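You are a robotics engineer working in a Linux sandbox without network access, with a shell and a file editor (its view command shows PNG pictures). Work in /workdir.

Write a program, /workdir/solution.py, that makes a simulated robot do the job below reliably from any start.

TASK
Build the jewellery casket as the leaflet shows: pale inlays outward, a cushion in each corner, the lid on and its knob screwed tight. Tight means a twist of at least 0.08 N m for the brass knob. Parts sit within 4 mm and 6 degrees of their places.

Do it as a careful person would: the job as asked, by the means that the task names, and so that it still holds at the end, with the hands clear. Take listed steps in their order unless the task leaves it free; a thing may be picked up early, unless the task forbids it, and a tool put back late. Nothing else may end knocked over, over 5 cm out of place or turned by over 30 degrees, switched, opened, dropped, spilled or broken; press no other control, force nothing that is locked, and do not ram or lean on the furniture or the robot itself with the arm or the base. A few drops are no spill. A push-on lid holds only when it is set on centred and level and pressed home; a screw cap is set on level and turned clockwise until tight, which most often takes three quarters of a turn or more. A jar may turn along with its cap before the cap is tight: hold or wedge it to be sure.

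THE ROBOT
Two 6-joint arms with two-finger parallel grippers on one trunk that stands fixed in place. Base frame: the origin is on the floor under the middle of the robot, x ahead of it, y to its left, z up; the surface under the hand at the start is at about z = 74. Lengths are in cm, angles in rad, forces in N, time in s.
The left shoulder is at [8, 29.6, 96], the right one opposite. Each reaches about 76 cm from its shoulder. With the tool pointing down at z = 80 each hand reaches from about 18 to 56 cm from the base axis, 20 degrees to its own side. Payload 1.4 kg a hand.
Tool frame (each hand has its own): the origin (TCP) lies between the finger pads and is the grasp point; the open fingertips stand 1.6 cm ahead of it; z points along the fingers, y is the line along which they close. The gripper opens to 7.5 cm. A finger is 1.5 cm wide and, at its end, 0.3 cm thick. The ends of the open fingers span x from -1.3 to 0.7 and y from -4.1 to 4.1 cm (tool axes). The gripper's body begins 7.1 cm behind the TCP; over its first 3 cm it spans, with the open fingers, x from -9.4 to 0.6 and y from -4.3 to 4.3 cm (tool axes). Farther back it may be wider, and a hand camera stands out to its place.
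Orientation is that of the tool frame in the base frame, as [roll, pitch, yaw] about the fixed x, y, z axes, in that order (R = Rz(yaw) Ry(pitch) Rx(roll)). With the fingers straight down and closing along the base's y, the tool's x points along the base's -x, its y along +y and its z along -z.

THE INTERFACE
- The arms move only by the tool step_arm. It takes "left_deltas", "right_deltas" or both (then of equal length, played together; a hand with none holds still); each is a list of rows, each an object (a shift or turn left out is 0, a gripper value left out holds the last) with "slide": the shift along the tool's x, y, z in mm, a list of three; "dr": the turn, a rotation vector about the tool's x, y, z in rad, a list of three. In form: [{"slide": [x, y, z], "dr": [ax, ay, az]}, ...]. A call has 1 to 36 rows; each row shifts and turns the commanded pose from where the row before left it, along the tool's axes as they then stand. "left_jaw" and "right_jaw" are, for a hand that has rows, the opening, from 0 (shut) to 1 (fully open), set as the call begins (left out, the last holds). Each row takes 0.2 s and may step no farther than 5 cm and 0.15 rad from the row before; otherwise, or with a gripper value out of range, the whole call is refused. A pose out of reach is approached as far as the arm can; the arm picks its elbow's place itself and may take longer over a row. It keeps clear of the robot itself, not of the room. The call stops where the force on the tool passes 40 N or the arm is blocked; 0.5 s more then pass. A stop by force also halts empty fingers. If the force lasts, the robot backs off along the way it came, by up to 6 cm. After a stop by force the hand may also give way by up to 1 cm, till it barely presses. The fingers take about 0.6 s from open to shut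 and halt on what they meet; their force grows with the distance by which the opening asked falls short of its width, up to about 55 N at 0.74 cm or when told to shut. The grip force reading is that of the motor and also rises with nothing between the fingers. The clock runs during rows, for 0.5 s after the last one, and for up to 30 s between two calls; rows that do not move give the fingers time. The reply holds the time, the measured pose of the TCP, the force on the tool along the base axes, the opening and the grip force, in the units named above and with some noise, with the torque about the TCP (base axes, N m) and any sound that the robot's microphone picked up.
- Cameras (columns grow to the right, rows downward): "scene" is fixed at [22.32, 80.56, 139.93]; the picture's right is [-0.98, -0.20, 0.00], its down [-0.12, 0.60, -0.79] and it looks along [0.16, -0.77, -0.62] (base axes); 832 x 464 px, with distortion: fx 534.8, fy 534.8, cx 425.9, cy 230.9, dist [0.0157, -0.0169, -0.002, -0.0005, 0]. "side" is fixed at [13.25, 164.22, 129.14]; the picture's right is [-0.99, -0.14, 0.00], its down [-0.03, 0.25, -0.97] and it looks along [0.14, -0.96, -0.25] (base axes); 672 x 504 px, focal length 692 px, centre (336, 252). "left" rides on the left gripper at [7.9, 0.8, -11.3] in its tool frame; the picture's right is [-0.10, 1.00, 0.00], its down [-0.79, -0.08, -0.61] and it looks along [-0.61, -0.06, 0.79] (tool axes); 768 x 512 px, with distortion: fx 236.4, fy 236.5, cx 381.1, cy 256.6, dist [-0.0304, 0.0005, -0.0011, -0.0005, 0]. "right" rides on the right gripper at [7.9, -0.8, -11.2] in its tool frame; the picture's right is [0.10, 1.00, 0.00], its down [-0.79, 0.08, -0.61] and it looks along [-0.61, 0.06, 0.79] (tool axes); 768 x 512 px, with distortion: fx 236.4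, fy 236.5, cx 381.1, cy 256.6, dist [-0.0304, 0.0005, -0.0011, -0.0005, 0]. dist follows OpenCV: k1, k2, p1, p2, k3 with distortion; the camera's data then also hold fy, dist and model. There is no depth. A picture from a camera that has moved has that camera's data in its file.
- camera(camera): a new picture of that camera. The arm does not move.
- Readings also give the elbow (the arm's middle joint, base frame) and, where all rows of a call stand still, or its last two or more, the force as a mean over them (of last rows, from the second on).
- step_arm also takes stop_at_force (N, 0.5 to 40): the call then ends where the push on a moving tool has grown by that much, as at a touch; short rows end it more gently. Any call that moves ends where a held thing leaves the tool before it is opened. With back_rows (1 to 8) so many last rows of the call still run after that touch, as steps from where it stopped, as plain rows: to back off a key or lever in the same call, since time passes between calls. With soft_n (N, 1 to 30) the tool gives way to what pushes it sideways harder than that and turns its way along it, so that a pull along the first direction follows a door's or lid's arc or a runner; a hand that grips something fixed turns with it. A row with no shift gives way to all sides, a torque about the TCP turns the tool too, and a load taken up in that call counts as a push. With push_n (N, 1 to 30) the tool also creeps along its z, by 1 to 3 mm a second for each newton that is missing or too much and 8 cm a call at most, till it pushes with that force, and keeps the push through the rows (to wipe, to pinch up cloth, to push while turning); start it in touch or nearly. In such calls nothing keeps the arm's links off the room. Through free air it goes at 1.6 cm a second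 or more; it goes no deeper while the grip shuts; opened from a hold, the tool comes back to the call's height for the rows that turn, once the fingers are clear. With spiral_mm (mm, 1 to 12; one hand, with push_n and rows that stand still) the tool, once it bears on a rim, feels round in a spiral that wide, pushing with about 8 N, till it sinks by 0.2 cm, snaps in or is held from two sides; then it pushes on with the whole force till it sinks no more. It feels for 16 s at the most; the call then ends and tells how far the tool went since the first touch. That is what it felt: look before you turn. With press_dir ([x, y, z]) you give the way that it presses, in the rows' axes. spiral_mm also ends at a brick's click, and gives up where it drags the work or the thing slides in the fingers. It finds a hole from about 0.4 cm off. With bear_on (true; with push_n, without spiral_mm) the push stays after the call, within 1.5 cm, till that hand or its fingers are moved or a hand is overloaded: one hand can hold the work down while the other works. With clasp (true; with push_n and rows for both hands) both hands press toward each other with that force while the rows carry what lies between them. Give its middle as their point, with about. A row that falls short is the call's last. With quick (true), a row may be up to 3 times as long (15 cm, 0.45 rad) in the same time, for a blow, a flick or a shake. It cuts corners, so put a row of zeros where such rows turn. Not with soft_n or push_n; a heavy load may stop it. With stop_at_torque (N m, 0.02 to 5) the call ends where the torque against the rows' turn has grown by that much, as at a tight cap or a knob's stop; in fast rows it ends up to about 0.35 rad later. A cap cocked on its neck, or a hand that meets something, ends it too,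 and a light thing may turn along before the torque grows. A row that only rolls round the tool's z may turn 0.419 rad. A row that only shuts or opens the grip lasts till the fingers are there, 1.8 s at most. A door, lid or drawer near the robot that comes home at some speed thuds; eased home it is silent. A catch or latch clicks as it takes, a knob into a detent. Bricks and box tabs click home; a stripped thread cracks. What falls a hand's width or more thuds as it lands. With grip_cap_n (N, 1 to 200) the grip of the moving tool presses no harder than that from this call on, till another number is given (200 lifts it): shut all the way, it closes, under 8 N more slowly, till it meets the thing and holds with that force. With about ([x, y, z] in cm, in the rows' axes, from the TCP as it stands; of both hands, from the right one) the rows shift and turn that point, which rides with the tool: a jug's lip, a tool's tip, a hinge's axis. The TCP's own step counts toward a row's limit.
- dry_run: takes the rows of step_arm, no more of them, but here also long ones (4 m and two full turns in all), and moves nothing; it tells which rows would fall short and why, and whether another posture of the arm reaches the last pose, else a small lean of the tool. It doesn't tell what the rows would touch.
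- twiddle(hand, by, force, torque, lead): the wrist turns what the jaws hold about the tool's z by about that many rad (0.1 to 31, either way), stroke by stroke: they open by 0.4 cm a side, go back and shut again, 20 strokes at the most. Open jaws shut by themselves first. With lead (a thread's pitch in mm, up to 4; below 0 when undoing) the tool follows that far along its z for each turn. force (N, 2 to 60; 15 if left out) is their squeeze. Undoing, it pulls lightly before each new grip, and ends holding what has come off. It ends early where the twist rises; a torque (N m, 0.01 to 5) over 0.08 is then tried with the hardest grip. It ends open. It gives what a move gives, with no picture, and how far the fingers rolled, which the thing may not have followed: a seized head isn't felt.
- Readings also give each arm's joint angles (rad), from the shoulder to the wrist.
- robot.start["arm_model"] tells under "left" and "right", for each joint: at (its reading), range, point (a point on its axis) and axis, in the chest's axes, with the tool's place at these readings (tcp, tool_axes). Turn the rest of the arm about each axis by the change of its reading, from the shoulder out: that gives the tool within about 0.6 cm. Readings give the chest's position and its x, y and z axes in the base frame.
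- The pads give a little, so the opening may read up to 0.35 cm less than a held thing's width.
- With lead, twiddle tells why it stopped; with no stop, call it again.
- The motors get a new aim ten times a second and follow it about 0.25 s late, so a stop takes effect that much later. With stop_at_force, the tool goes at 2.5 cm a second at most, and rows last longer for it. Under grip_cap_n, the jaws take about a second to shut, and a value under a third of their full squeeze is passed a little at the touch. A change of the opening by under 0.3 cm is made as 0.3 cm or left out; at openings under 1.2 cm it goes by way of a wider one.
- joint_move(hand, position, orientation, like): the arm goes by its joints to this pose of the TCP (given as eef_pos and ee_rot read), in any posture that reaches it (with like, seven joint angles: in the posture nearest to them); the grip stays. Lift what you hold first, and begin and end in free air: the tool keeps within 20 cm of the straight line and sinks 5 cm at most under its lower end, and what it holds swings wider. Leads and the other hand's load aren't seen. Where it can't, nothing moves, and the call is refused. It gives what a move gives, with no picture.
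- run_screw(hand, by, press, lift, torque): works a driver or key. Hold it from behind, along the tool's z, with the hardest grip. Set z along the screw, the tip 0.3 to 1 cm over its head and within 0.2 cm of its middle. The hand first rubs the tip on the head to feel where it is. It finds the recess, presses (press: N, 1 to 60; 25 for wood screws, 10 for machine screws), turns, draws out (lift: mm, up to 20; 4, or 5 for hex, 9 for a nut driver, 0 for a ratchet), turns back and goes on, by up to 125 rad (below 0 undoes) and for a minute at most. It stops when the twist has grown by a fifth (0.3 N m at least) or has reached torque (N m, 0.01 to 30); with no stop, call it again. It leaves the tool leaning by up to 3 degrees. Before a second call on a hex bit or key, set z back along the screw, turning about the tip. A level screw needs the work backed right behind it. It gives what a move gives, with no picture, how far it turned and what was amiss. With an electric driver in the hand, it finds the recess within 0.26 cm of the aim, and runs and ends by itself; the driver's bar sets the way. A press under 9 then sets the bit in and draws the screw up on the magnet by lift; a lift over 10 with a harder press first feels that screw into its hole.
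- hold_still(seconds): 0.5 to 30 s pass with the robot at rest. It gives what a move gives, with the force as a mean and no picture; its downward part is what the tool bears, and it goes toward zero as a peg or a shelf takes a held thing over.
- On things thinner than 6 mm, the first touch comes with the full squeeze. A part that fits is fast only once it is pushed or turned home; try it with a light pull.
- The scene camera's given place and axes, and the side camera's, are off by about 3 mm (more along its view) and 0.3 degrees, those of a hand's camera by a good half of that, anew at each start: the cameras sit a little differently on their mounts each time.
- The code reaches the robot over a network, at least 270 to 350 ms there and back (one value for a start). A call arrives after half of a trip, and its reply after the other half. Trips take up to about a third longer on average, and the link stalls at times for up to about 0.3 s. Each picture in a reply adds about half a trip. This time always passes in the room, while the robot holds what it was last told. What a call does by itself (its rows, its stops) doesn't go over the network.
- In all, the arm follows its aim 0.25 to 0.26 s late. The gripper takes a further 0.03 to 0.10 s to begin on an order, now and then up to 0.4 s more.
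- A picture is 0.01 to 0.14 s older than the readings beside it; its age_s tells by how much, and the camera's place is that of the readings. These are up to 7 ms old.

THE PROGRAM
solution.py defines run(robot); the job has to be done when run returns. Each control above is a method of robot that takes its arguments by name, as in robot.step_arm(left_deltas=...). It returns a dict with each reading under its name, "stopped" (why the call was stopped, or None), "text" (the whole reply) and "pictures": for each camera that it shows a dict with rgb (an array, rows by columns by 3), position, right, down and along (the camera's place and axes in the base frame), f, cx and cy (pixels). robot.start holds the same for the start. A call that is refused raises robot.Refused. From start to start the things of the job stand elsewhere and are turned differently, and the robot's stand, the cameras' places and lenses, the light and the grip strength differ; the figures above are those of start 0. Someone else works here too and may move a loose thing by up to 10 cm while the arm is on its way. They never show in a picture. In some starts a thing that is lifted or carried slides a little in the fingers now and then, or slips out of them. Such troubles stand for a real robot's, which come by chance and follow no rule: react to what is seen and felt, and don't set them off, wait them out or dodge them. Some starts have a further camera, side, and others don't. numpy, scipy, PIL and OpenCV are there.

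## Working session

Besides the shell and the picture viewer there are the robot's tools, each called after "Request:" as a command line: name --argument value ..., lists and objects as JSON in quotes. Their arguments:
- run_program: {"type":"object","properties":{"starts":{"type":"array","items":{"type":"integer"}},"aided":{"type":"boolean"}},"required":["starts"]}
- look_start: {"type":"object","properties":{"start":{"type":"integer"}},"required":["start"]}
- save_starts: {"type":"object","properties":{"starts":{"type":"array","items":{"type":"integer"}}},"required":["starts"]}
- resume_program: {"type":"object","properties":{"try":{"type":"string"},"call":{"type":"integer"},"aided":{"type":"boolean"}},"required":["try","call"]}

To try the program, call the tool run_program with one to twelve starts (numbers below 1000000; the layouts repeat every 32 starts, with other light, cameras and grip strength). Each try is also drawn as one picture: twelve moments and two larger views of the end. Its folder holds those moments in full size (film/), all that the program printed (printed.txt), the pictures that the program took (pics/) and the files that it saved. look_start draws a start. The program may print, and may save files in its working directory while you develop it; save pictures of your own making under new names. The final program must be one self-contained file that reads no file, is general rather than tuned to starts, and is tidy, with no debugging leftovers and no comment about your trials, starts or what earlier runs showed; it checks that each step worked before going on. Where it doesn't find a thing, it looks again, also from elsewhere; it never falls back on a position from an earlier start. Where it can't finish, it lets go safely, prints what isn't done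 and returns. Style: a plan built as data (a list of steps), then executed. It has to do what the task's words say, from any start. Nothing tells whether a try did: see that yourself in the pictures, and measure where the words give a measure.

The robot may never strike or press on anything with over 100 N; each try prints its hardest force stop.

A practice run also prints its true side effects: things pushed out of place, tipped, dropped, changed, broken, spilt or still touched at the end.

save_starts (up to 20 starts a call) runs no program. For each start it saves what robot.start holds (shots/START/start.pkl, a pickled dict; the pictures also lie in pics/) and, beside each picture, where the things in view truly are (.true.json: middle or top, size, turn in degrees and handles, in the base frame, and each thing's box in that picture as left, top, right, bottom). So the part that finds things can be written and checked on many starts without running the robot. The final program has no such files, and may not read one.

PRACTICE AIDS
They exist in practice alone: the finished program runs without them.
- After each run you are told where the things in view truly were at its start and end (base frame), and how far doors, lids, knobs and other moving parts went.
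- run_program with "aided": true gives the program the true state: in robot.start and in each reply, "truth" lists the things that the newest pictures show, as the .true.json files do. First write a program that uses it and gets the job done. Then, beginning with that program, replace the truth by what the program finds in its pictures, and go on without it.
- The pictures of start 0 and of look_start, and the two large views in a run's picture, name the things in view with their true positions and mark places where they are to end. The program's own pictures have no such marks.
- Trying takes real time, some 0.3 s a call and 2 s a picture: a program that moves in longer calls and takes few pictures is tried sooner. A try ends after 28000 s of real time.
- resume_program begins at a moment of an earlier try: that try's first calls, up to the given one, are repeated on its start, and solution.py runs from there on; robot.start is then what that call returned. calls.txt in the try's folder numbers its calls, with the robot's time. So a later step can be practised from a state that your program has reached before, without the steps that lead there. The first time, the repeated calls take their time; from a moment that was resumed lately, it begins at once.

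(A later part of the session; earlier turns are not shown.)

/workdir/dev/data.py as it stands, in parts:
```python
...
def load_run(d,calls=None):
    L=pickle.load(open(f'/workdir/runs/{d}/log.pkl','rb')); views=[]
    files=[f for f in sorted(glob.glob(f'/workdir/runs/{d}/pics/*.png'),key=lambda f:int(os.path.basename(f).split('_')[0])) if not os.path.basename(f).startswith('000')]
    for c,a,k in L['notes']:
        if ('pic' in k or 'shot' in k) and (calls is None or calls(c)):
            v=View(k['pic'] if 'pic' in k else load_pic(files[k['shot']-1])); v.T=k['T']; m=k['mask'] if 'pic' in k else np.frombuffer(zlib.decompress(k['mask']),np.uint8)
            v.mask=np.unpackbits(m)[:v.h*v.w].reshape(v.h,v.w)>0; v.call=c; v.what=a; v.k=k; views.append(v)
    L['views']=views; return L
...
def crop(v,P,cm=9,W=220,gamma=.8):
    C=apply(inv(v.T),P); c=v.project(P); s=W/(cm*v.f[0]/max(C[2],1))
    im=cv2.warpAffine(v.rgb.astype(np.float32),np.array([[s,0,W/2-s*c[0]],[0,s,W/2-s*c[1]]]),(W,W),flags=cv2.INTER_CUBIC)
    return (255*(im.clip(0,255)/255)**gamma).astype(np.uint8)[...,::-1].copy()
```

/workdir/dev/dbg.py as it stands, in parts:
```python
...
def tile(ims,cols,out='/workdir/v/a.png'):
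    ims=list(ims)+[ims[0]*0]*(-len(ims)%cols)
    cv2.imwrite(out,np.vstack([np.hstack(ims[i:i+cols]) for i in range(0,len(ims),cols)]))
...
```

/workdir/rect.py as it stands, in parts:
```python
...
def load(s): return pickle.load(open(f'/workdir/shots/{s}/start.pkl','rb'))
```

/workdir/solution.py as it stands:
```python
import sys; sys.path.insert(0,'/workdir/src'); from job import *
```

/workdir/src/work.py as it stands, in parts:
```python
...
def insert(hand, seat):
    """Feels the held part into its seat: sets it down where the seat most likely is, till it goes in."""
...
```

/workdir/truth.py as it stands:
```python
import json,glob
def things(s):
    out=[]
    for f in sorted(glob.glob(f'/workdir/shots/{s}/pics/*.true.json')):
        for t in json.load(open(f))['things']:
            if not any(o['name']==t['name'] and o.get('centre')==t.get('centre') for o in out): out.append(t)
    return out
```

```bash
cd /workdir; cat dev/sum.py dev/pk.py dev/nt.sh dev/ed.py dev/show.py dev/data.py; ls runs | tail -30; grep -n "stroke\|landed" runs/024_start26/notes.txt | tail -28 | cut -c1-260
```

```text
"""sum.py run : one line per start: per part  name lean pecks(left) ; troubles"""
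import sys,glob,re
for d in sorted(glob.glob(f'/workdir/runs/{sys.argv[1]}_start*'),key=lambda d:int(d.split('start')[-1])):
    s=int(d.split('start')[-1]); out=f'{s}(L{s%32}):'; n=0
    try: lines=open(d+'/notes.txt').read().split('\n')
    except: continue
    for l in lines:
        m=re.match(r'\[(\d+)\] (\S+) ?(.*)',l)
        if not m: continue
        c,k,r=m.groups()
        if k=='CHECKPOINT': name=''.join(w[0] for w in r.split()).upper() if ' ' in r else r[0]; n=0; ck=c; lean=''
        if k=='move': side=r[0]+('' if 'True' in r else '*')
        if k=='insert': x=float(r.split('lean')[1].split()[0]); lean=f'~{x:.0f}' if x else ''
        if k=='landed': n+=1
        if k=='left': out+=f' {name}{side}{n if n else ""}{lean}'
        if k in('TROUBLE','CRASH','GIVEUP','DONE','EVENT'): out+=f'\n    [{ck}-{c}] {k} {name}{side}{n}{lean}: {r[-200:]} |'
    print(out)
"""pk.py run kind : per insertion, the landings (mm) in tool-aligned axes"""
from data import *
import glob
def inserts(d):
    L=pickle.load(open(d+'/log.pkl','rb')); out=[]; cur=None; T=None
    for c,a,k in L['notes']:
        if a[0]=='move': side=a[1]; tool=a[-1]; seat=a[3]
        if a[0]=='look': T=k['T']
        if a[0]=='insert': cur=dict(c=c,name=a[1],side=side,tool=tool,q=a[5],land=[],ok=False,seat=seat); out.append(cur)
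        if a[0]=='landed' and len(a)>4: cur['land'].append((c,a[2],a[4],a[6])); cur['pose']=k['pose']; cur['T']=T
        if a[0]=='sunk' and a[2]<1.5: cur['ok']=True; cur['sunk']=a[3]
    return out
if __name__=='__main__':
  for d in sorted(sum([glob.glob(f'/workdir/runs/{r}_start*') for r in sys.argv[1].split(',')],[])):
    for I in inserts(d):
        if I['name']!=sys.argv[2] or not I['land']: continue
        R=I['pose'][:3,:3]; ax=unit((I['T'][:3,3]-I['pose'][:3,3])*(1,1,0)); M=np.array([ax,np.cross(Z,ax)])@R[:,:2]
        E=np.array([l[2] for l in I['land']]); W=np.array([l[1] for l in I['land']])
        print(d.split('/')[-1][1:].replace('start',''),I['c'],I['side'][0],'pitch',round(I['tool'][1]),'yaw',round(I['tool'][2]),'n',len(E),'OK' if I['ok'] else '--','last(cam,side)',(M@E[-1,:2]).round(1),'sunk',(M@I['sunk'][:2]).round(1) if I['ok'] else '','scat',(E[:,:2]-W[:,:2]).std(0).round(1),'z',np.median(E[:,2]).round(1),'yaw',np.median(E[:,5]).round(1))
#!/bin/bash
# nt.sh run [from] [to] : notes without the routine lines
awk -v a=${2:-0} -v b=${3:-99999} '{c=$1; gsub(/[][]/,"",c)} /^\[[0-9]+\] /{n=c+0} n>=a && n<=b' /workdir/runs/$1/notes.txt | grep -E '^\[[0-9]+\] ' | grep -vE "${V:-follow|look |candidate|choose|slipped}" | sed -E 's/ +/ /g; s/\[ /[/g; s/ \]/]/g' | cut -c1-${W:-170}
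def sub(f,a,b,n=1):
    f='/workdir/src/'+f+'.py'; s=open(f).read(); assert s.count(a)>=1,(f,a); assert n==0 or s.count(a)==1,(f,a,'many'); open(f,'w').write(s.replace(a,b))
def span(f,a,b,new):
    f='/workdir/src/'+f+'.py'; s=open(f).read(); i=s.index(a); j=s.index(b,i) if b else len(s); open(f,'w').write(s[:i]+new+s[j:])
"""show.py run call[:cm] ... : crops about the body noted at these calls, with its fitted edges."""
from data import *
from plan import KINDS
def shown(L,call,cm=9,W=330,which=-1,edges=True):
    c,a,k=[n for n in L['notes'] if n[0]==call and 'pose' in n[2]][which]
    v=[v for v in L['views'] if v.k['shot']==k['of_shot']][0]; b=Body(k['name'],KINDS[k['name']].shape,k['pose']); P=b.middle()
    im=crop(v,P,cm,W,.6); C=apply(inv(v.T),P); s=W/(cm*v.f[0]/C[2]); c0=v.project(P); im2=im.copy()
    for p in v.project(visible_edges(v,[b,Body('g',Shape([box(300,300,(0,70),TABLE)]),np.eye(4))],[b],.3)[0]): cv2.circle(im2,tuple(np.round(((p-c0)*s+W/2)*16).astype(int)),14,(255,255,0),-1,cv2.LINE_AA,4)
    cv2.putText(im,f'{call} {a[0]}',(3,14),0,.5,(255,255,255)); return im,im2
if __name__=='__main__':
    want=[[float(x) for x in a.split(':')] for a in sys.argv[2:]]; L=load_run(sys.argv[1],lambda c:any(-3<c-w[0]<=0 for w in want))
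    ims=[shown(L,int(w[0]),*w[1:2]) for w in want]; out=[]
    for i in range(0,len(ims),4):
        g=ims[i:i+4]; pad=[g[0][0]*0]*(4-len(g))*(len(ims)>4); out+=[x[0] for x in g]+pad+[x[1] for x in g]+pad
    tile(out,min(4,len(ims)))
from dbg import *
from hand import *
import glob,os,sys,json
sys.path.insert(0,'/workdir')
from truth import things
STATE['quiet']=True
def load_pic(f):
    c=json.load(open(f[:-4]+'.json')); c['rgb']=cv2.imread(f)[...,::-1].copy(); return c
def load_run(d,calls=None):
    L=pickle.load(open(f'/workdir/runs/{d}/log.pkl','rb')); views=[]
    files=[f for f in sorted(glob.glob(f'/workdir/runs/{d}/pics/*.png'),key=lambda f:int(os.path.basename(f).split('_')[0])) if not os.path.basename(f).startswith('000')]
    for c,a,k in L['notes']:
        if ('pic' in k or 'shot' in k) and (calls is None or calls(c)):
            v=View(k['pic'] if 'pic' in k else load_pic(files[k['shot']-1])); v.T=k['T']; m=k['mask'] if 'pic' in k else np.frombuffer(zlib.decompress(k['mask']),np.uint8)
            v.mask=np.unpackbits(m)[:v.h*v.w].reshape(v.h,v.w)>0; v.call=c; v.what=a; v.k=k; views.append(v)
    L['views']=views; return L
def true_base(s):
    lid=[x for x in things(s%32) if x['name']=='casket lid'][0]['centre']; return np.array([lid[0]-3.7,lid[1]+25,0])
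def bgr(v): return (255*(v.rgb/255)**.7).astype(np.uint8)[...,::-1].copy()
def bench_of(L): return find_bench(View(L['start']['pictures']['scene']))
def true_loose(s,S):
    """True things expressed in the frame in which the run saw the bench (upright ones only are exact)."""
    M=S@frame(-true_base(s)); out=[]
    for t in things(s%32):
        if t['name']=='corner post': out.append(('post',M@frame(t['centre'],rz(t['yaw']*DEG)),t))
        if 'cushion' in t['name']: out.append(('cushion',M@frame(t['centre'],rz(t['yaw']*DEG)),t))
    return out
RUNS=[d for d in sorted(os.listdir('/workdir/runs')) if d[:3] in('009','010')]
def crop(v,P,cm=9,W=220,gamma=.8):
    C=apply(inv(v.T),P); c=v.project(P); s=W/(cm*v.f[0]/max(C[2],1))
    im=cv2.warpAffine(v.rgb.astype(np.float32),np.array([[s,0,W/2-s*c[0]],[0,s,W/2-s*c[1]]]),(W,W),flags=cv2.INTER_CUBIC)
    return (255*(im.clip(0,255)/255)**gamma).astype(np.uint8)[...,::-1].copy()
010_start7
011_start0
012_start0
013_start0
014_start0
014_start3
015_start0
015_start3
016_start0
017_start0
018_start0
018_start3
019_start0
019_start3
020_start0
020_start3
021_start0
021_start22
021_start26
021_start3
022_start1024
022_start1048
023_start1024
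023_start1048
024_start0
024_start11
024_start22
024_start23
024_start26
024_start3
683:[681] landed wish [-0.1   0.27 -0.03] seen [ 0.44  1.77 -4.27  1.44 -0.73  0.04] read [ 0.45  1.8  -4.31]
733:[728] landed wish [-0.03  0.02 -0.02] seen [ 0.79  2.08 -4.76  1.   -1.2  -0.11] read [ 1.16  1.66 -5.01]
923:[912] landed wish [-0.03  0.02 -0.01] seen [-0.92 -0.18 -5.29 -0.09  1.18  0.12] read [-0.8  -0.61 -5.61]
960:[952] landed [-0.19  0.91  7.12  0.87  0.11 -0.34]
967:[962] stroke 0 2.38 2.38 17 0.1 | 2.38 16 0.1 | 2.38 13 0.1 | 2.38 21 0.1 | [ 0.12 -0.3   7.24 -0.28 -1.02  0.38]
977:[977] stroke 1 2.39 2.39 18 0.15 | 2.39 16 0.12 | 2.39 18 0.09 | 2.39 20 0.12 | [ 0.46 -0.3   1.3  -0.11 -0.98  0.29]
987:[992] stroke 2 2.39 2.39 20 0.13 | 2.39 16 0.1 | 2.39 21 0.12 | 2.39 16 0.1 | [-0.21  0.97  0.81  0.18 -0.51  0.08]
997:[1007] stroke 3 2.38 2.38 18 0.11 | 2.38 16 0.1 | 2.38 15 0.11 | 2.38 16 0.07 | [-1.45  0.86  1.13  0.25 -0.35  0.05]
1007:[1023] stroke 4 2.39 2.39 18 0.09 | 2.39 10 0.12 | 2.39 17 0.12 | 2.39 18 0.14 | [-1.53  0.99  1.2   0.23 -0.34  0.17]
1017:[1038] stroke 5 2.39 2.39 16 0.09 | 2.39 16 0.11 | 2.39 15 0.13 | 2.39 15 0.1 | [-2.07  0.89  1.11  0.2  -0.31 -0.  ]
1027:[1053] stroke 6 2.39 2.39 12 0.11 | 2.39 13 0.13 | 2.39 11 0.13 | 2.39 14 0.1 | [-1.62  0.95  1.72  0.13 -0.44 -0.02]
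1037:[1068] stroke 7 2.42 2.42 16 0.12 | 2.42 12 0.12 | 2.42 14 0.1 | 2.41 13 0.13 | [-2.3   1.09  1.15  0.2  -0.29 -0.09]
1047:[1083] stroke 8 2.39 2.39 12 0.1 | 2.39 13 0.1 | 2.39 13 0.12 | 2.39 11 0.12 | [-1.33  0.66  2.15  0.17 -0.23 -0.27]
1057:[1098] stroke 9 2.39 2.39 12 0.07 | 2.39 16 0.12 | 2.39 13 0.13 | 2.39 13 0.07 | [-2.1   1.06  1.94  0.18 -0.3  -0.24]
1067:[1113] stroke 10 2.39 2.39 12 0.12 | 2.39 12 0.11 | 2.39 7 0.07 | 2.39 7 0.12 | [-1.83  1.11  1.51  0.08 -0.43 -0.44]
1077:[1128] stroke 11 2.41 2.41 10 0.08 | 2.41 8 0.15 | 2.41 12 0.14 | 2.41 10 0.13 | [-1.95  1.2   0.54  0.28 -0.28 -0.32]
1087:[1143] stroke 12 2.39 2.39 7 0.14 | 2.39 12 0.08 | 2.39 8 0.11 | 2.39 7 0.1 | [-1.32  1.02  0.53  0.1  -0.42 -0.38]
1097:[1158] stroke 13 2.39 2.39 8 0.12 | 2.39 5 0.08 | 2.39 7 0.12 | 2.39 6 0.09 | [-1.35  0.87  2.08  0.15 -0.27 -0.53]
1107:[1173] stroke 14 2.38 2.38 6 0.11 | 2.38 9 0.12 | 2.38 11 0.11 | 2.38 4 0.08 | [-2.19  1.15  1.51  0.07 -0.37 -0.66]
1117:[1188] stroke 15 2.39 2.39 2 0.09 | 2.39 0 0.11 | 2.39 8 0.11 | 2.39 4 0.09 | [-1.42  1.21  1.06  0.16 -0.48 -0.65]
1127:[1203] stroke 16 2.41 2.41 4 0.09 | 2.41 7 0.1 | 2.41 5 0.09 | 2.41 6 0.1 | [-2.11  1.38  0.86  0.27 -0.24 -0.53]
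1137:[1218] stroke 17 2.38 2.38 5 0.11 | 2.38 7 0.1 | 2.38 6 0.12 | 2.38 7 0.11 | [-2.19  1.32  1.94  0.05 -0.53 -0.56]
1147:[1233] stroke 18 2.38 2.38 0 0.12 | 2.38 7 0.06 | 2.38 2 0.09 | 2.38 4 0.08 | [-3.    1.54  1.68 -0.02 -0.43 -0.62]
1157:[1248] stroke 19 2.39 2.39 2 0.11 | 2.39 3 0.09 | 2.39 6 0.1 | 2.39 0 0.08 | [-1.03  1.05  2.    0.03 -0.51 -0.94]
1167:[1263] stroke 20 2.41 2.41 -1 0.13 | 2.39 -4 0.09 | 2.39 4 0.12 | 2.39 1 0.15 | [-2.21  1.37  1.03  0.09 -0.48 -0.8 ]
1177:[1278] stroke 21 2.38 2.38 3 0.1 | 2.38 -1 0.09 | 2.38 6 0.13 | 2.37 0 0.14 | [-2.13  1.54  1.37  0.11 -0.42 -0.85]
1187:[1293] stroke 22 2.39 2.39 1 0.08 | 2.39 4 0.12 | 2.39 3 0.09 | 2.39 2 0.1 | [-1.6   0.94  2.43 -0.1  -0.49 -0.85]
1197:[1308] stroke 23 2.39 2.39 3 0.09 | 2.39 4 0.1 | 2.39 6 0.12 | 2.39 2 0.07 | [-1.11  0.6   1.85  0.07 -0.63 -0.75]
```

```bash
cd /workdir; ls runs/024_start26 | head -50; ls runs/024_start26/film; ls runs/024_start26/pics | tail -70 | head -12; cat dev/dbg.py; bash dev/nt.sh 024_start26 920 980
```

```text
calls.txt
ck0031.pkl
ck0085.pkl
ck0127.pkl
ck0170.pkl
ck0212.pkl
ck0262.pkl
ck0306.pkl
ck0353.pkl
ck0406.pkl
ck0459.pkl
ck0514.pkl
ck0696.pkl
ck0743.pkl
ck0775.pkl
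ck0811.pkl
ck0846.pkl
ck0880.pkl
ck0921.pkl
ck1344.pkl
ck1353.pkl
ck1384.pkl
ck1415.pkl
ck1446.pkl
film
film.png
log.pkl
notes.txt
pics
printed.txt
solution.py
00_0s.png
01_231s.png
02_528s.png
03_710s.png
04_880s.png
05_1047s.png
06_1196s.png
07_1245s.png
08_1308s.png
09_1611s.png
10_1897s.png
11_2130s.png
871_scene.json
871_scene.png
880_left.json
880_left.png
881_scene.json
881_scene.png
887_right.json
887_right.png
890_right.json
890_right.png
894_right.json
894_right.png
import sys; sys.path.insert(0,'/workdir/src')
from see import *
from arm import *
import pickle
np.set_printoptions(precision=3,suppress=True,linewidth=200)
def draw(view,bodies,wanted=None,s=2,mask=True,room=.3,col=(255,255,0)):
    im=cv2.resize((255*(view.rgb/255)**.65).astype(np.uint8),None,fx=s,fy=s,interpolation=cv2.INTER_CUBIC)[...,::-1].copy()
    P,_,_=visible_edges(view,bodies,wanted or bodies,room)
    for p in view.project(P): cv2.circle(im,tuple(np.round(((p+.5)*s-.5)*16).astype(int)),11,col,-1,cv2.LINE_AA,4)
    if mask:
        cs,_=cv2.findContours(cv2.resize(view.mask.astype(np.uint8),None,fx=s,fy=s,interpolation=cv2.INTER_NEAREST),cv2.RETR_LIST,cv2.CHAIN_APPROX_NONE); cv2.drawContours(im,cs,-1,(0,0,255),1)
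    return im
def zoom(view,bodies,wanted,P,w=120,W=480,**k):
    s=max(1,round(W/w)); im=draw(view,bodies,wanted,s,**k); c=(view.project(np.array(P,float))+.5)*s
    return cv2.warpAffine(im,np.array([[1,0,W/2-int(c[0])],[0,1,W/2-int(c[1])]],float),(W,W))
def tile(ims,cols,out='/workdir/v/a.png'):
    ims=list(ims)+[ims[0]*0]*(-len(ims)%cols)
    cv2.imwrite(out,np.vstack([np.hstack(ims[i:i+cols]) for i in range(0,len(ims),cols)]))
def kit_bodies(bx,by):
    S=frame((bx,by,0))
    return [Body('bench',BENCH,S)]+[Body(f'r{k}',s,S@frame((RACK_X-k*RACK_PITCH,RACK_Y,MAT_Z))) for k,s in enumerate(RACKED)]+[Body('lid',LID,S@frame(LID_REST))]
def scatter(x,y,c,title='',W=440,H=400):
    im=np.full((H,W,3),255,np.uint8); x,y,c=map(np.array,(x,y,c)); fx=lambda v:(35+(v-x.min())/np.ptp(x)*(W-45)); fy=lambda v:(H-22-(v-y.min())/np.ptp(y)*(H-45))
    for v,f,hor in((x,fx,0),(y,fy,1)):
        st=10**np.floor(np.log10(np.ptp(v)/3)); st*=1 if np.ptp(v)/st<9 else 2 if np.ptp(v)/st<18 else 5
        for t in np.arange(np.ceil(v.min()/st)*st,v.max(),st):
            p=int(f(t)); cv2.line(im,(0,p) if hor else (p,0),(W,p) if hor else (p,H),(220,220,220)); cv2.putText(im,'%g'%round(t,4),(0,p) if hor else (p-8,H-5),0,.38,(0,0,0))
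    col=cv2.applyColorMap((255*(c-c.min())/(np.ptp(c)+1e-9)).astype(np.uint8)[None],cv2.COLORMAP_JET)[0]
    for a,b,k in zip(x,y,col): cv2.circle(im,(int(fx(a)),int(fy(b))),2,k.tolist(),-1)
    cv2.putText(im,title+' c %.3g..%.3g'%(c.min(),c.max()),(5,12),0,.42,(0,0,0)); return im
[921] scene
[921] left lid 0.393 175 [0.78 0.41 0.08 0.06 0.07 -0.49] high 0.395 [-0.14 0.47 1.19 0.27 0.49 -0.45]
[921] leftpose
[921] CHECKPOINT knob
[921] move left [22.9 22.46 75.88] [45.37 5.11 82.28] True tool [0. 0. 59.94]
[927] inspect knob 0.188 0 24 [0.89 -1.28 -0.01 0. 0.07 0.]
[930] inspect knob 0.018 0 25 [0.71 -4.37 0. -0.01 -0.02 0.]
[933] nudged 3.2 0.7 hover -0.414
[935] jaw 0 20 -> 2.38 17.2
[941] scene
[948] scene
[948] aim lid [0.23 0.1] 0.0
[950] nudged 2.2 1.1 0.1 hover 5.314
[952] landed [-0.19 0.91 7.12 0.87 0.11 -0.34]
[953] jaw 0 10 -> 2.38 11.0
[962] stroke 0 2.38 2.38 17 0.1 | 2.38 16 0.1 | 2.38 13 0.1 | 2.38 21 0.1 | [0.12 -0.3 7.24 -0.28 -1.02 0.38]
[964] jaw 3.3 200 -> 3.28 0.0
[968] jaw 0 10 -> 2.39 6.4
[977] stroke 1 2.39 2.39 18 0.15 | 2.39 16 0.12 | 2.39 18 0.09 | 2.39 20 0.12 | [0.46 -0.3 1.3 -0.11 -0.98 0.29]
[979] jaw 3.3 200 -> 3.3 0.0
```

```bash
cd /workdir/dev; cat > /tmp/k.py <<'E'
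import sys; sys.path.insert(0,'/workdir/dev')
from data import *
calls=[948,952,962,967,977,982,992,1038,1308,1313]
L=load_run('024_start26',lambda c:c in calls or c in (947,))
ims=[]
for v in L['views']:
    if v.w>800: continue
    im=crop(v,np.array([45.37,5.11,83.8]),7,300,.6); cv2.putText(im,str(v.call),(3,14),0,.5,(255,255,255)); ims.append(im)
tile(ims,5)
E
python3 /tmp/k.py
```

```text
(no output)
```

View /workdir/v/a.png

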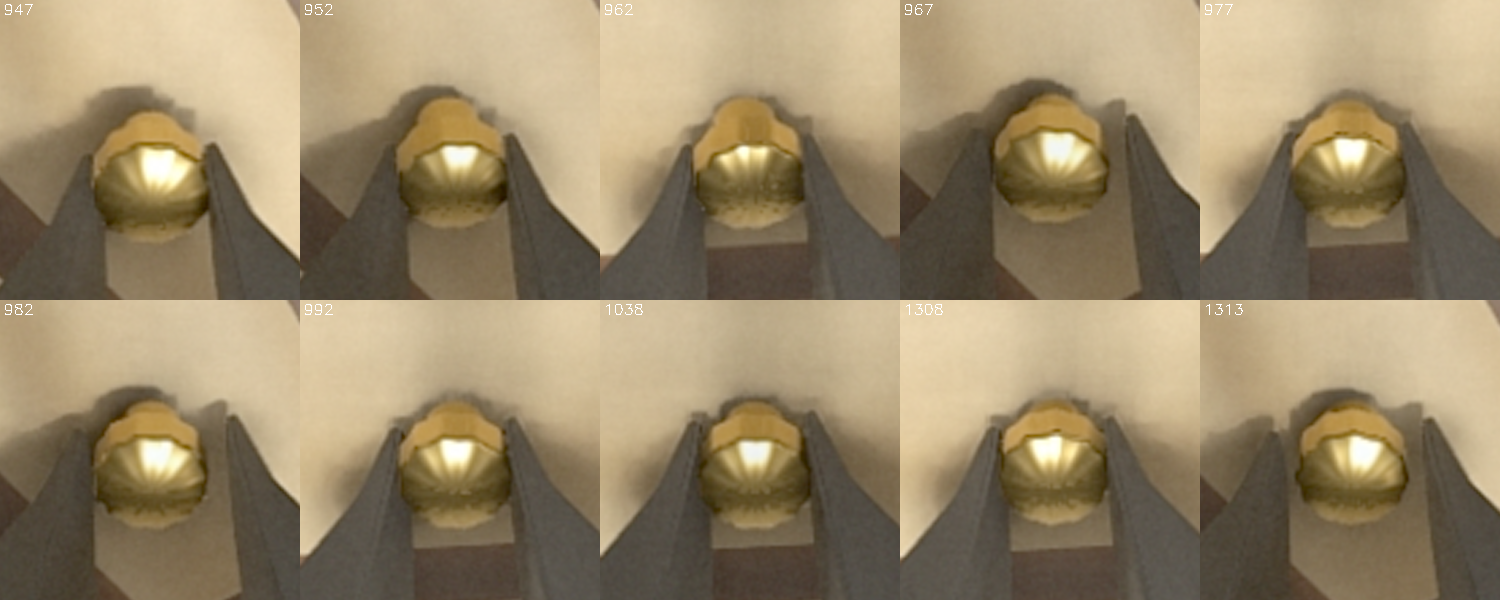

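```bash
cd /workdir; cat runs/024_start26/printed.txt | head; for d in 022_start1024 022_start1048 023_start1024 023_start1048; do echo == $d; W=200 bash dev/nt.sh $d | grep -v "scene\|jaw" | sed -n 1,22p; done; cat runs/023_start1024/solution.py
```

```text
== 022_start1024
[31] CHECKPOINT knob
[35] inspect knob 0.303 0 29 [0.09 -0.44 -0. 0.03 0.04 -0.]
[38] inspect knob 0.204 0 29 [0.28 -0.02 -0. 0.05 0.06 0.]
[40] nudged 0.2 hover 1.492
[48] held 0.144 0.179 [-0.14 -0.31 -0.08 0. -0. 0.] wide [7.39 -0.02 -14.87 -0.01 24.39 0.]
[48] heldpose
[52] held 0.179 0.224 [-0.03 -0.03 -0.03 0. -0.01 -0.] wide [-3.41 -0.01 2.79 0. -16.06 -0.]
[52] heldpose
[56] held 0.177 0.225 [0.02 -0.04 -0.01 0. -0. -0.] wide [-2.36 -0.02 4.96 0. -19.94 0.]
[56] heldpose
[56] aim lid [-0.03 -0.] 0.0
[57] nudged 1.6 0.2 hover 4.309
[57] CHECKPOINT over
[59] landed [-2.29 2.41 0.18 1.33 1.28 -0.08] [-5.3 5.4 3.7]
[60] TEXT ['fingers rolled: 1.972', 'strokes: 5', 'stopped: the arm has no room for the strokes']
[60] tw time_s: 160.2 the arm has no room for the strokes 2.38 [-0.01, 0.05, 0.23]
[61] tool [-0.27 10.32 -13.12 -0.33 5.65 -128.81]
[63] TEXT ['fingers rolled: 0.052', 'strokes: 3', 'stopped: the arm has no room for the strokes']
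[63] tw time_s: 185.5 the arm has no room for the strokes 2.38 [0.01, 0.11, 0.2]
[64] tool [-1.25 13.28 -12.73 0.16 6.75 -128.91]
[66] TEXT ['fingers rolled: 0.052', 'strokes: 3', 'stopped: the arm has no room for the strokes']
[66] tw time_s: 212.2 the arm has no room for the strokes 2.38 [0.0, 0.08, 0.24]
== 022_start1048
[31] CHECKPOINT knob
[37] inspect knob 0.311 0 30 [0.31 0.42 0. 0.04 0.02 -0.]
[40] inspect knob 0.244 0 30 [-0.49 0.01 -0. 0.06 -0.04 -0.]
[43] nudged 1.5 0.1 hover 0.538
[51] held 0.083 0.175 [-0.03 0.75 -0.03 -0.01 -0. 0.] wide [1.86 -0. -5.71 -0. 16.19 0.]
[51] EVENT slid 0.083 0.175 [1.86 -0. -5.71 -0. 16.19 0.]
[51] heldpose
[55] held -0.111 -0.01 [0.07 0.07 0.04 -0. -0. 0.] wide [0.09 -0. 13.53 -0. 11.94 0.]
[55] EVENT slid -0.111 -0.01 [0.09 -0. 13.53 -0. 11.94 0.]
[55] heldpose
[59] held 0.061 -0.011 [-0.12 0.02 -0.05 0. -0.03 -0.] wide [-4.96 0.02 -7.76 0.01 16. -0.01]
[59] heldpose
[59] aim lid [-0.01 0.01] 0.0
[64] nudged 1.0 1.2 0.9 0.9 0.6 0.4 hover 3.724
[64] CHECKPOINT over
[66] landed [-2.85 -1.31 2.08 -1.19 1.58 0.14] [-0.4 1.2 4.5]
[67] TEXT ['fingers rolled: 0.07', 'strokes: 1', 'stopped: the grip shut on nothing']
[67] tw time_s: 196.9 the grip shut on nothing 0.0 [0.02, 0.03, 0.06]
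[68] tool [-10.23 -8.12 17.07 -2.75 31.95 -56.57]
[71] tool [-10.29 -8.01 17.03 -2.77 31.96 -56.56]
[74] tool [-10.4 -7.91 16.89 -2.79 31.98 -56.55]
[77] tool [-10.5 -7.85 16.85 -2.8 31.97 -56.54]
== 023_start1024
[37] inspect knob 0.175 0 29 [0.47 1.11 -0. 0.01 0.01 -0.]
[40] inspect knob 0.199 0 28 [-0.3 0.75 0.01 -0.02 0.04 0.]
[43] nudged 4.1 0.5 hover 3.957
[51] held 0.107 0.104 [-0.05 -0.11 -0. -0.01 -0. 0.] wide [-0.59 0.07 0.93 -0.01 -0.04 0.]
[51] heldpose
[55] held 0.048 0.065 [-0.01 -0.02 -0.03 -0. -0. 0.] wide [0.28 -0.02 1. -0. -0. -0.]
[55] heldpose
[59] held -0.001 0.041 [0.03 0.03 0.05 0. -0.01 -0.] wide [-1.15 -0.01 0.1 0. 0.01 -0.]
[59] heldpose
[59] aim lid [0.01 -0.03] 0.0
[62] nudged 2.2 0.5 0.4 0.3 hover 5.293
[62] CHECKPOINT over
[64] landed [0.08 0.25 4.47 -0.51 0.76 0.09] [-8.4 -1.7 3.8]
[65] range [-120, -105, -90, -75, -60, -45, -30, -15, 0, 15, 30, 45, 60, 75, 90]
[75] stroke 0 [2.38, 2.38, 2.38, 2.38, 2.38] [21, 0.15, 23, 0.15, 24, 0.14, 20, 0.15] [1.09 -0.02 -0.17 0.15 -0.68 0.16]
[81] open [1.9 0.25 2.45 -0.25 -0.24 -0.18]
[99] stroke 1 [2.34, 2.34, 2.34, 2.34, 2.34, 2.34, 2.34, 2.34, 2.34] [16, 0.1, 19, 0.12, 15, 0.13, 18, 0.12, 18, 0.12, 20, 0.14, 21, 0.13, 23, 0.15] [1.18 -0.3 1.47 0.09 -1.85 0.15]
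[105] open [-1.39 -0.25 -0.3 -0.2 -0.43 -0.58]
[123] stroke 2 [2.38, 2.38, 2.38, 2.38, 2.38, 2.38, 2.38, 2.38, 2.38] [17, 0.12, 17, 0.09, 18, 0.09, 19, 0.11, 20, 0.14, 21, 0.13, 17, 0.14, 19, 0.16] [2.95 0.54 -1.08 0.32 -1.09 0.23]
[129] open [-0.9 0.77 0.78 -0.46 -0.27 2.08]
[147] stroke 3 [2.38, 2.38, 2.34, 2.34, 2.34, 2.34, 2.34, 2.34, 2.34] [18, 0.12, 15, 0.1, 14, 0.1, 16, 0.13, 19, 0.15, 20, 0.11, 20, 0.15, 20, 0.17] [2.04 1.32 0.01 0.42 -0.7 0.36]
[153] open [0.12 -1.02 0.54 0.05 -0.35 -0.37]
== 023_start1048
[37] inspect knob 0.32 0 30 [0.3 0.27 0.01 0.01 0.01 -0.]
[40] inspect knob 0.237 0 30 [0.08 0.19 -0. 0.02 -0.04 -0.]
[43] nudged 1.8 0.7 hover 0.957
[51] held 0.053 0.076 [-0.07 0.5 -0.04 -0.01 -0. 0.] wide [-0.87 0.07 0.42 -0.01 0.01 0.]
[51] heldpose
[55] held 0.102 0.138 [0.03 -0. 0. -0. -0. 0.] wide [1.52 0.03 -0.1 0. -0. -0.]
[55] heldpose
[59] held 0.023 0.122 [-0.01 0.03 -0.01 -0. -0. 0.] wide [1.58 -0.01 3.34 -0. 0.01 0.]
[59] heldpose
[59] aim lid [0.03 0.02] 0.0
[59] nudged 0.2 hover 8.279
[59] CHECKPOINT over
[61] landed [1.68 0.33 5.85 -0.17 0.91 -0.33] [-3.5 -1.8 5.4]
[62] range [-120, -105, -90, -75, -60, -45, -30, -15, 0, 15, 30, 45]
[72] stroke 0 [2.38, 2.38, 2.38, 2.38, 2.38] [16, 0.11, 20, 0.04, 14, 0.07, 18, 0.09] [1.27 -1.39 -0.82 0.01 0.01 0.02]
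[78] open [-0.32 -1.92 -2.84 -0.12 0.68 -0.06]
[92] stroke 1 [2.38, 2.38, 2.38, 2.38, 2.38, 2.38, 2.38] [14, 0.08, 18, 0.09, 19, 0.08, 18, 0.09, 17, 0.06, 18, 0.09] [0.78 -0.38 -2.22 0.17 0.02 -0.19]
[98] open [-0.09 -0.48 -1.67 0.12 0.16 -0.16]
[112] stroke 2 [2.38, 2.38, 2.38, 2.38, 2.38, 2.38, 2.38] [15, 0.06, 19, 0.09, 16, 0.08, 17, 0.07, 19, 0.07, 18, 0.07] [1.43 -0.6 -1.06 0.21 -0.44 0.04]
[118] open [-0.02 -1.43 -3.22 -0.21 0.38 -0.14]
[132] stroke 3 [2.38, 2.38, 2.38, 2.38, 2.38, 2.38, 2.38] [18, 0.08, 16, 0.09, 14, 0.08, 20, 0.07, 17, 0.04, 19, 0.07] [1.57 -0.99 -2.32 0.35 -0.41 0.07]
[138] open [0.16 -1.25 -2.95 -0.08 0.3 -0.09]
import sys,os; sys.path.insert(0,'/workdir/src'); from job import *
N=int(os.getcwd().split('start')[-1])
PLAN[:]=PLAN[:7]
def knob_test(robot):
    robot=Spy(robot); job=Job(robot)
    try:
        job.begin(); W=job.world; lid=W.loose('lid')[0]; lid.seat=lid.T
        K=KINDS['knob']; K.seats=[frame(np.array(LID_REST)+LID_TOP*Z)]
        while True:
            m=choose(job.hands,'knob'); h=m.hand; job.use(h); pick(h,m.body,m.pinch); seat=m.target
            if m.final: break
            place(m)
        h.travel(shifted(seat,2.3*Z)@inv(h.grip)); fit_held(h,[0.06, 0.06, 0.05, 0.006, 0.01, 0.008])
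        t=hover(h,seat,0.72,np.eye(4)); h.nudge(shifted(t,.72*Z),h.grip,.03); checkpoint(job,'over')
        h.swing(-height(h,t)-0.1,h.grip); v=h.look(learn=False); note('landed',twist(t,h.held.T)*MM,h.force,body=h.held); h.overview()
        K0=frame((*t[:2,3],h.held.T[2,3]),t[:3,:3]); grip=h.grip
        def at(a,dz=0): return K0@frame(dz*Z,rz(a*DEG))@inv(grip)
        ok=[a for a in range(-120,121,15) if strain(h,at(a))<3]; note('range',ok); lo,hi=max(min(ok),-60),min(max(ok),60)
        now=0
        for k in range(14):
            h.set_jaw(0,10 if k<10 else 10+8*(k-9)); g=[h.gap]; lag=[]
            for a in range(now-15,lo-1,-15):
                h.follow([at(x,-0.25) for x in np.arange(a+12,a-1,-3)],free=False); g.append(h.gap); lag.append(round((h.command-h.q)[5]*1e3)); lag.append(h.reply[h.side+'_torque'][2])
            v=h.look(learn=False); note('stroke',k,g,lag,twist(at(lo),v.tool)*MM,body=h.held); h.overview()
            h.relax(); h.set_jaw(3.3); now=lo+30*((hi-lo)//30); h.follow([at(x) for x in np.arange(lo+6,now+1,6)]); v=h.look(); note('open',twist(at(now),v.tool)*MM,body=h.held)
    except Exception:
        import traceback; note('CRASH', traceback.format_exc().replace('\n', ' | ')[-700:])
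    finally: robot.save()
if N>=1000: run=knob_test
```

```bash
cd /workdir; for d in 023_start1024 023_start1048; do echo == $d; W=230 bash dev/nt.sh $d | grep "stroke\|CRASH\|TEXT" | sed -n 5,22p; done; cat shots/0/pics/*scene.true.json 2>/dev/null | python3 -c "
import json,sys
d=json.load(sys.stdin)
for t in (d if isinstance(d,list) else d.get('things',d)): print(str(t)[:260])
" | tail -8
```

```text
== 023_start1024
[171] stroke 4 [2.34, 2.34, 2.34, 2.34, 2.34, 2.34, 2.34, 2.34, 2.34] [14, 0.1, 16, 0.11, 23, 0.13, 18, 0.14, 19, 0.11, 18, 0.14, 20, 0.11, 18, 0.12] [1.24 2.1 -0.13 0.61 -0.3 0.37]
[195] stroke 5 [2.3, 2.3, 2.3, 2.3, 2.3, 2.3, 2.3, 2.3, 2.3] [19, 0.11, 18, 0.15, 13, 0.13, 16, 0.11, 15, 0.08, 18, 0.15, 18, 0.16, 15, 0.14] [1.65 2.52 0.5 0.72 -0.8 0.24]
[219] stroke 6 [2.34, 2.34, 2.34, 2.34, 2.34, 2.34, 2.34, 2.34, 2.34] [18, 0.09, 15, 0.11, 13, 0.12, 18, 0.18, 15, 0.14, 13, 0.13, 16, 0.14, 15, 0.12] [1.45 2.46 0.07 1.02 -0.42 0.17]
[243] stroke 7 [2.34, 2.34, 2.34, 2.34, 2.34, 2.34, 2.34, 2.34, 2.34] [19, 0.13, 18, 0.13, 17, 0.15, 12, 0.13, 15, 0.12, 15, 0.11, 13, 0.14, 17, 0.13] [1.36 2.78 -1.05 0.95 -0.36 0.35]
[267] stroke 8 [2.34, 2.34, 2.34, 2.34, 2.34, 2.34, 2.34, 2.34, 2.34] [11, 0.08, 10, 0.11, 15, 0.11, 13, 0.12, 15, 0.13, 16, 0.13, 18, 0.13, 15, 0.1] [1.17 2.46 -0.66 1.05 -0.3 0.17]
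[291] stroke 9 [2.34, 2.34, 2.34, 2.34, 2.34, 2.34, 2.34, 2.34, 2.34] [12, 0.11, 10, 0.1, 15, 0.12, 13, 0.1, 13, 0.12, 12, 0.13, 15, 0.12, 16, 0.11] [1.07 2.45 -0.57 1.08 -0.33 0.23]
[315] stroke 10 [2.3, 2.3, 2.3, 2.3, 2.3, 2.3, 2.3, 2.3, 2.3] [16, 0.1, 15, 0.14, 11, 0.13, 15, 0.11, 17, 0.12, 13, 0.12, 14, 0.14, 13, 0.14] [2.05 1.57 -0.63 0.99 -0.79 -0.06]
[339] stroke 11 [2.3, 2.3, 2.3, 2.3, 2.3, 2.3, 2.3, 2.3, 2.3] [11, 0.12, 14, 0.13, 8, 0.16, 15, 0.13, 16, 0.12, 15, 0.12, 14, 0.15, 10, 0.12] [2.74 2.01 -0.28 0.82 -1.27 -0.16]
[363] stroke 12 [2.26, 2.26, 2.26, 2.26, 2.26, 2.26, 2.26, 2.26, 2.26] [13, 0.11, 13, 0.09, 9, 0.09, 17, 0.15, 15, 0.12, 16, 0.17, 16, 0.12, 12, 0.12] [4.31 2.39 0.51 1.2 -1.5 -0.09]
[387] stroke 13 [2.26, 2.26, 2.26, 2.26, 2.26, 2.26, 2.26, 2.26, 2.26] [13, 0.09, 8, 0.11, 10, 0.11, 12, 0.14, 13, 0.13, 15, 0.12, 13, 0.12, 14, 0.14] [4.85 3.19 0.74 1.29 -1.33 0.05]
== 023_start1048
[152] stroke 4 [2.38, 2.38, 2.38, 2.38, 2.38, 2.38, 2.38] [21, 0.08, 15, 0.09, 20, 0.09, 18, 0.06, 22, 0.09, 15, 0.08] [1.15 0.08 -1.92 0.2 -0.25 -0.07]
[172] stroke 5 [2.35, 2.35, 2.35, 2.35, 2.35, 2.35, 2.35] [15, 0.11, 17, 0.07, 21, 0.06, 16, 0.08, 14, 0.08, 18, 0.08] [1.4 -0.4 -0.67 0.24 -0.25 0.06]
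[192] stroke 6 [2.35, 2.35, 2.35, 2.35, 2.35, 2.35, 2.35] [19, 0.08, 15, 0.06, 15, 0.08, 18, 0.12, 19, 0.06, 16, 0.09] [1.52 0.21 -0.65 0.28 -0.26 0.]
[213] stroke 7 [2.38, 2.35, 2.35, 2.35, 2.35, 2.35, 2.35] [16, 0.07, 18, 0.07, 15, 0.11, 15, 0.09, 14, 0.05, 16, 0.11] [1.74 0.79 -0.32 0.33 -0.33 -0.]
[233] stroke 8 [2.35, 2.35, 2.35, 2.35, 2.35, 2.35, 2.35] [20, 0.07, 12, 0.11, 15, 0.05, 13, 0.06, 15, 0.03, 16, 0.06] [3.2 1.99 -0.16 0.71 -0.85 0.1]
[253] stroke 9 [2.25, 2.25, 2.25, 2.25, 2.25, 2.25, 2.25] [15, 0.11, 18, 0.08, 14, 0.08, 18, 0.07, 14, 0.08, 13, 0.09] [1.63 1.42 0.07 0.46 -0.07 -0.08]
[273] stroke 10 [0.0, 0.0, 0.0, 0.0, 0.0, 0.0, 0.0] [19, 0.04, 15, 0.05, 18, 0.07, 17, 0.07, 15, 0.07, 12, 0.04] [-1.26 -2.09 1.32 -0.14 0.16 -0.31]
[293] stroke 11 [0.0, 0.0, 0.0, 0.0, 0.0, 0.0, 0.0] [12, 0.05, 16, 0.04, 12, 0.05, 15, 0.08, 15, 0.06, 12, 0.04] [2.62 0.73 0.66 0.3 -0.49 -0.23]
[313] stroke 12 [0.0, 0.0, 0.0, 0.0, 0.0, 0.0, 0.0] [17, 0.07, 14, 0.06, 10, 0.11, 16, 0.07, 12, 0.07, 14, 0.07] [3.14 0.6 0.58 0.4 -0.62 -0.11]
[333] stroke 13 [0.0, 0.0, 0.0, 0.0, 0.0, 0.0, 0.0] [12, 0.04, 13, 0.04, 17, 0.04, 18, 0.07, 11, 0.09, 12, 0.05] [2.52 0.34 0.79 0.31 -0.54 -0.24]
{'name': 'long divider', 'centre': [36.2, 34.5, 76.8], 'size': [15.8, 0.4, 3.4], 'yaw': -90.0, 'tilt': 0, 'foot_top_z': [75.1, 78.5], 'box': [377, 322, 407, 422]}
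{'name': 'cross divider', 'centre': [31.9, 34.5, 76.8], 'size': [11.0, 0.4, 3.4], 'yaw': -90.0, 'tilt': 0, 'foot_top_z': [75.1, 78.5], 'box': [413, 337, 431, 412]}
{'name': 'cross divider', 'centre': [27.6, 34.5, 76.8], 'size': [11.0, 0.4, 3.4], 'yaw': -90.0, 'tilt': 0, 'foot_top_z': [75.1, 78.5], 'box': [445, 341, 460, 417]}
{'name': 'red velvet cushion', 'centre': [37.4, -18.9, 76.5], 'size': [4.3, 4.3, 2.8], 'yaw': 177.0, 'tilt': 0, 'foot_top_z': [75.1, 77.9], 'box': [437, 166, 456, 185]}
{'name': 'red velvet cushion', 'centre': [28.7, -28.7, 76.0], 'size': [4.3, 4.3, 2.8], 'yaw': 53.0, 'tilt': 18, 'foot_top_z': [73.8, 78.3], 'box': [479, 151, 502, 166]}
{'name': 'red velvet cushion', 'centre': [25.0, -7.8, 76.5], 'size': [4.3, 4.3, 2.8], 'yaw': 69.0, 'tilt': 0, 'foot_top_z': [75.1, 77.9], 'box': [485, 198, 511, 223]}
{'name': 'red velvet cushion', 'centre': [23.4, 8.8, 76.2], 'size': [4.3, 4.3, 2.8], 'yaw': 131.0, 'tilt': 23, 'foot_top_z': [73.7, 78.6], 'box': [482, 252, 514, 281]}
{'name': 'casket lid', 'centre': [48.7, -15.0, 77.5], 'size': [18.4, 13.6, 2.0], 'yaw': -90.0, 'tilt': 0, 'foot_top_z': [76.5, 78.5], 'box': [349, 164, 414, 204]}
```

```bash
cd /workdir/dev; cat > /tmp/k.py <<'E'
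import sys; sys.path.insert(0,'/workdir/dev')
from data import *
ims=[]
for run in ('023_start1024','023_start1048'):
    L=load_run(run,lambda c:c>=56)
    P=[k['pose'] for c,a,k in L['notes'] if a[0]=='landed'][0][:3,3]+1.2*Z
    vs=[v for v in L['views'] if v.w<800]
    for v in vs[:6]+vs[7:12:4]+vs[-2:]:
        im=crop(v,P,7,300,.6); cv2.putText(im,str(v.call),(3,14),0,.5,(255,255,255)); ims.append(im)
tile(ims,5)
E
python3 /tmp/k.py
```

```text
(no output)
```

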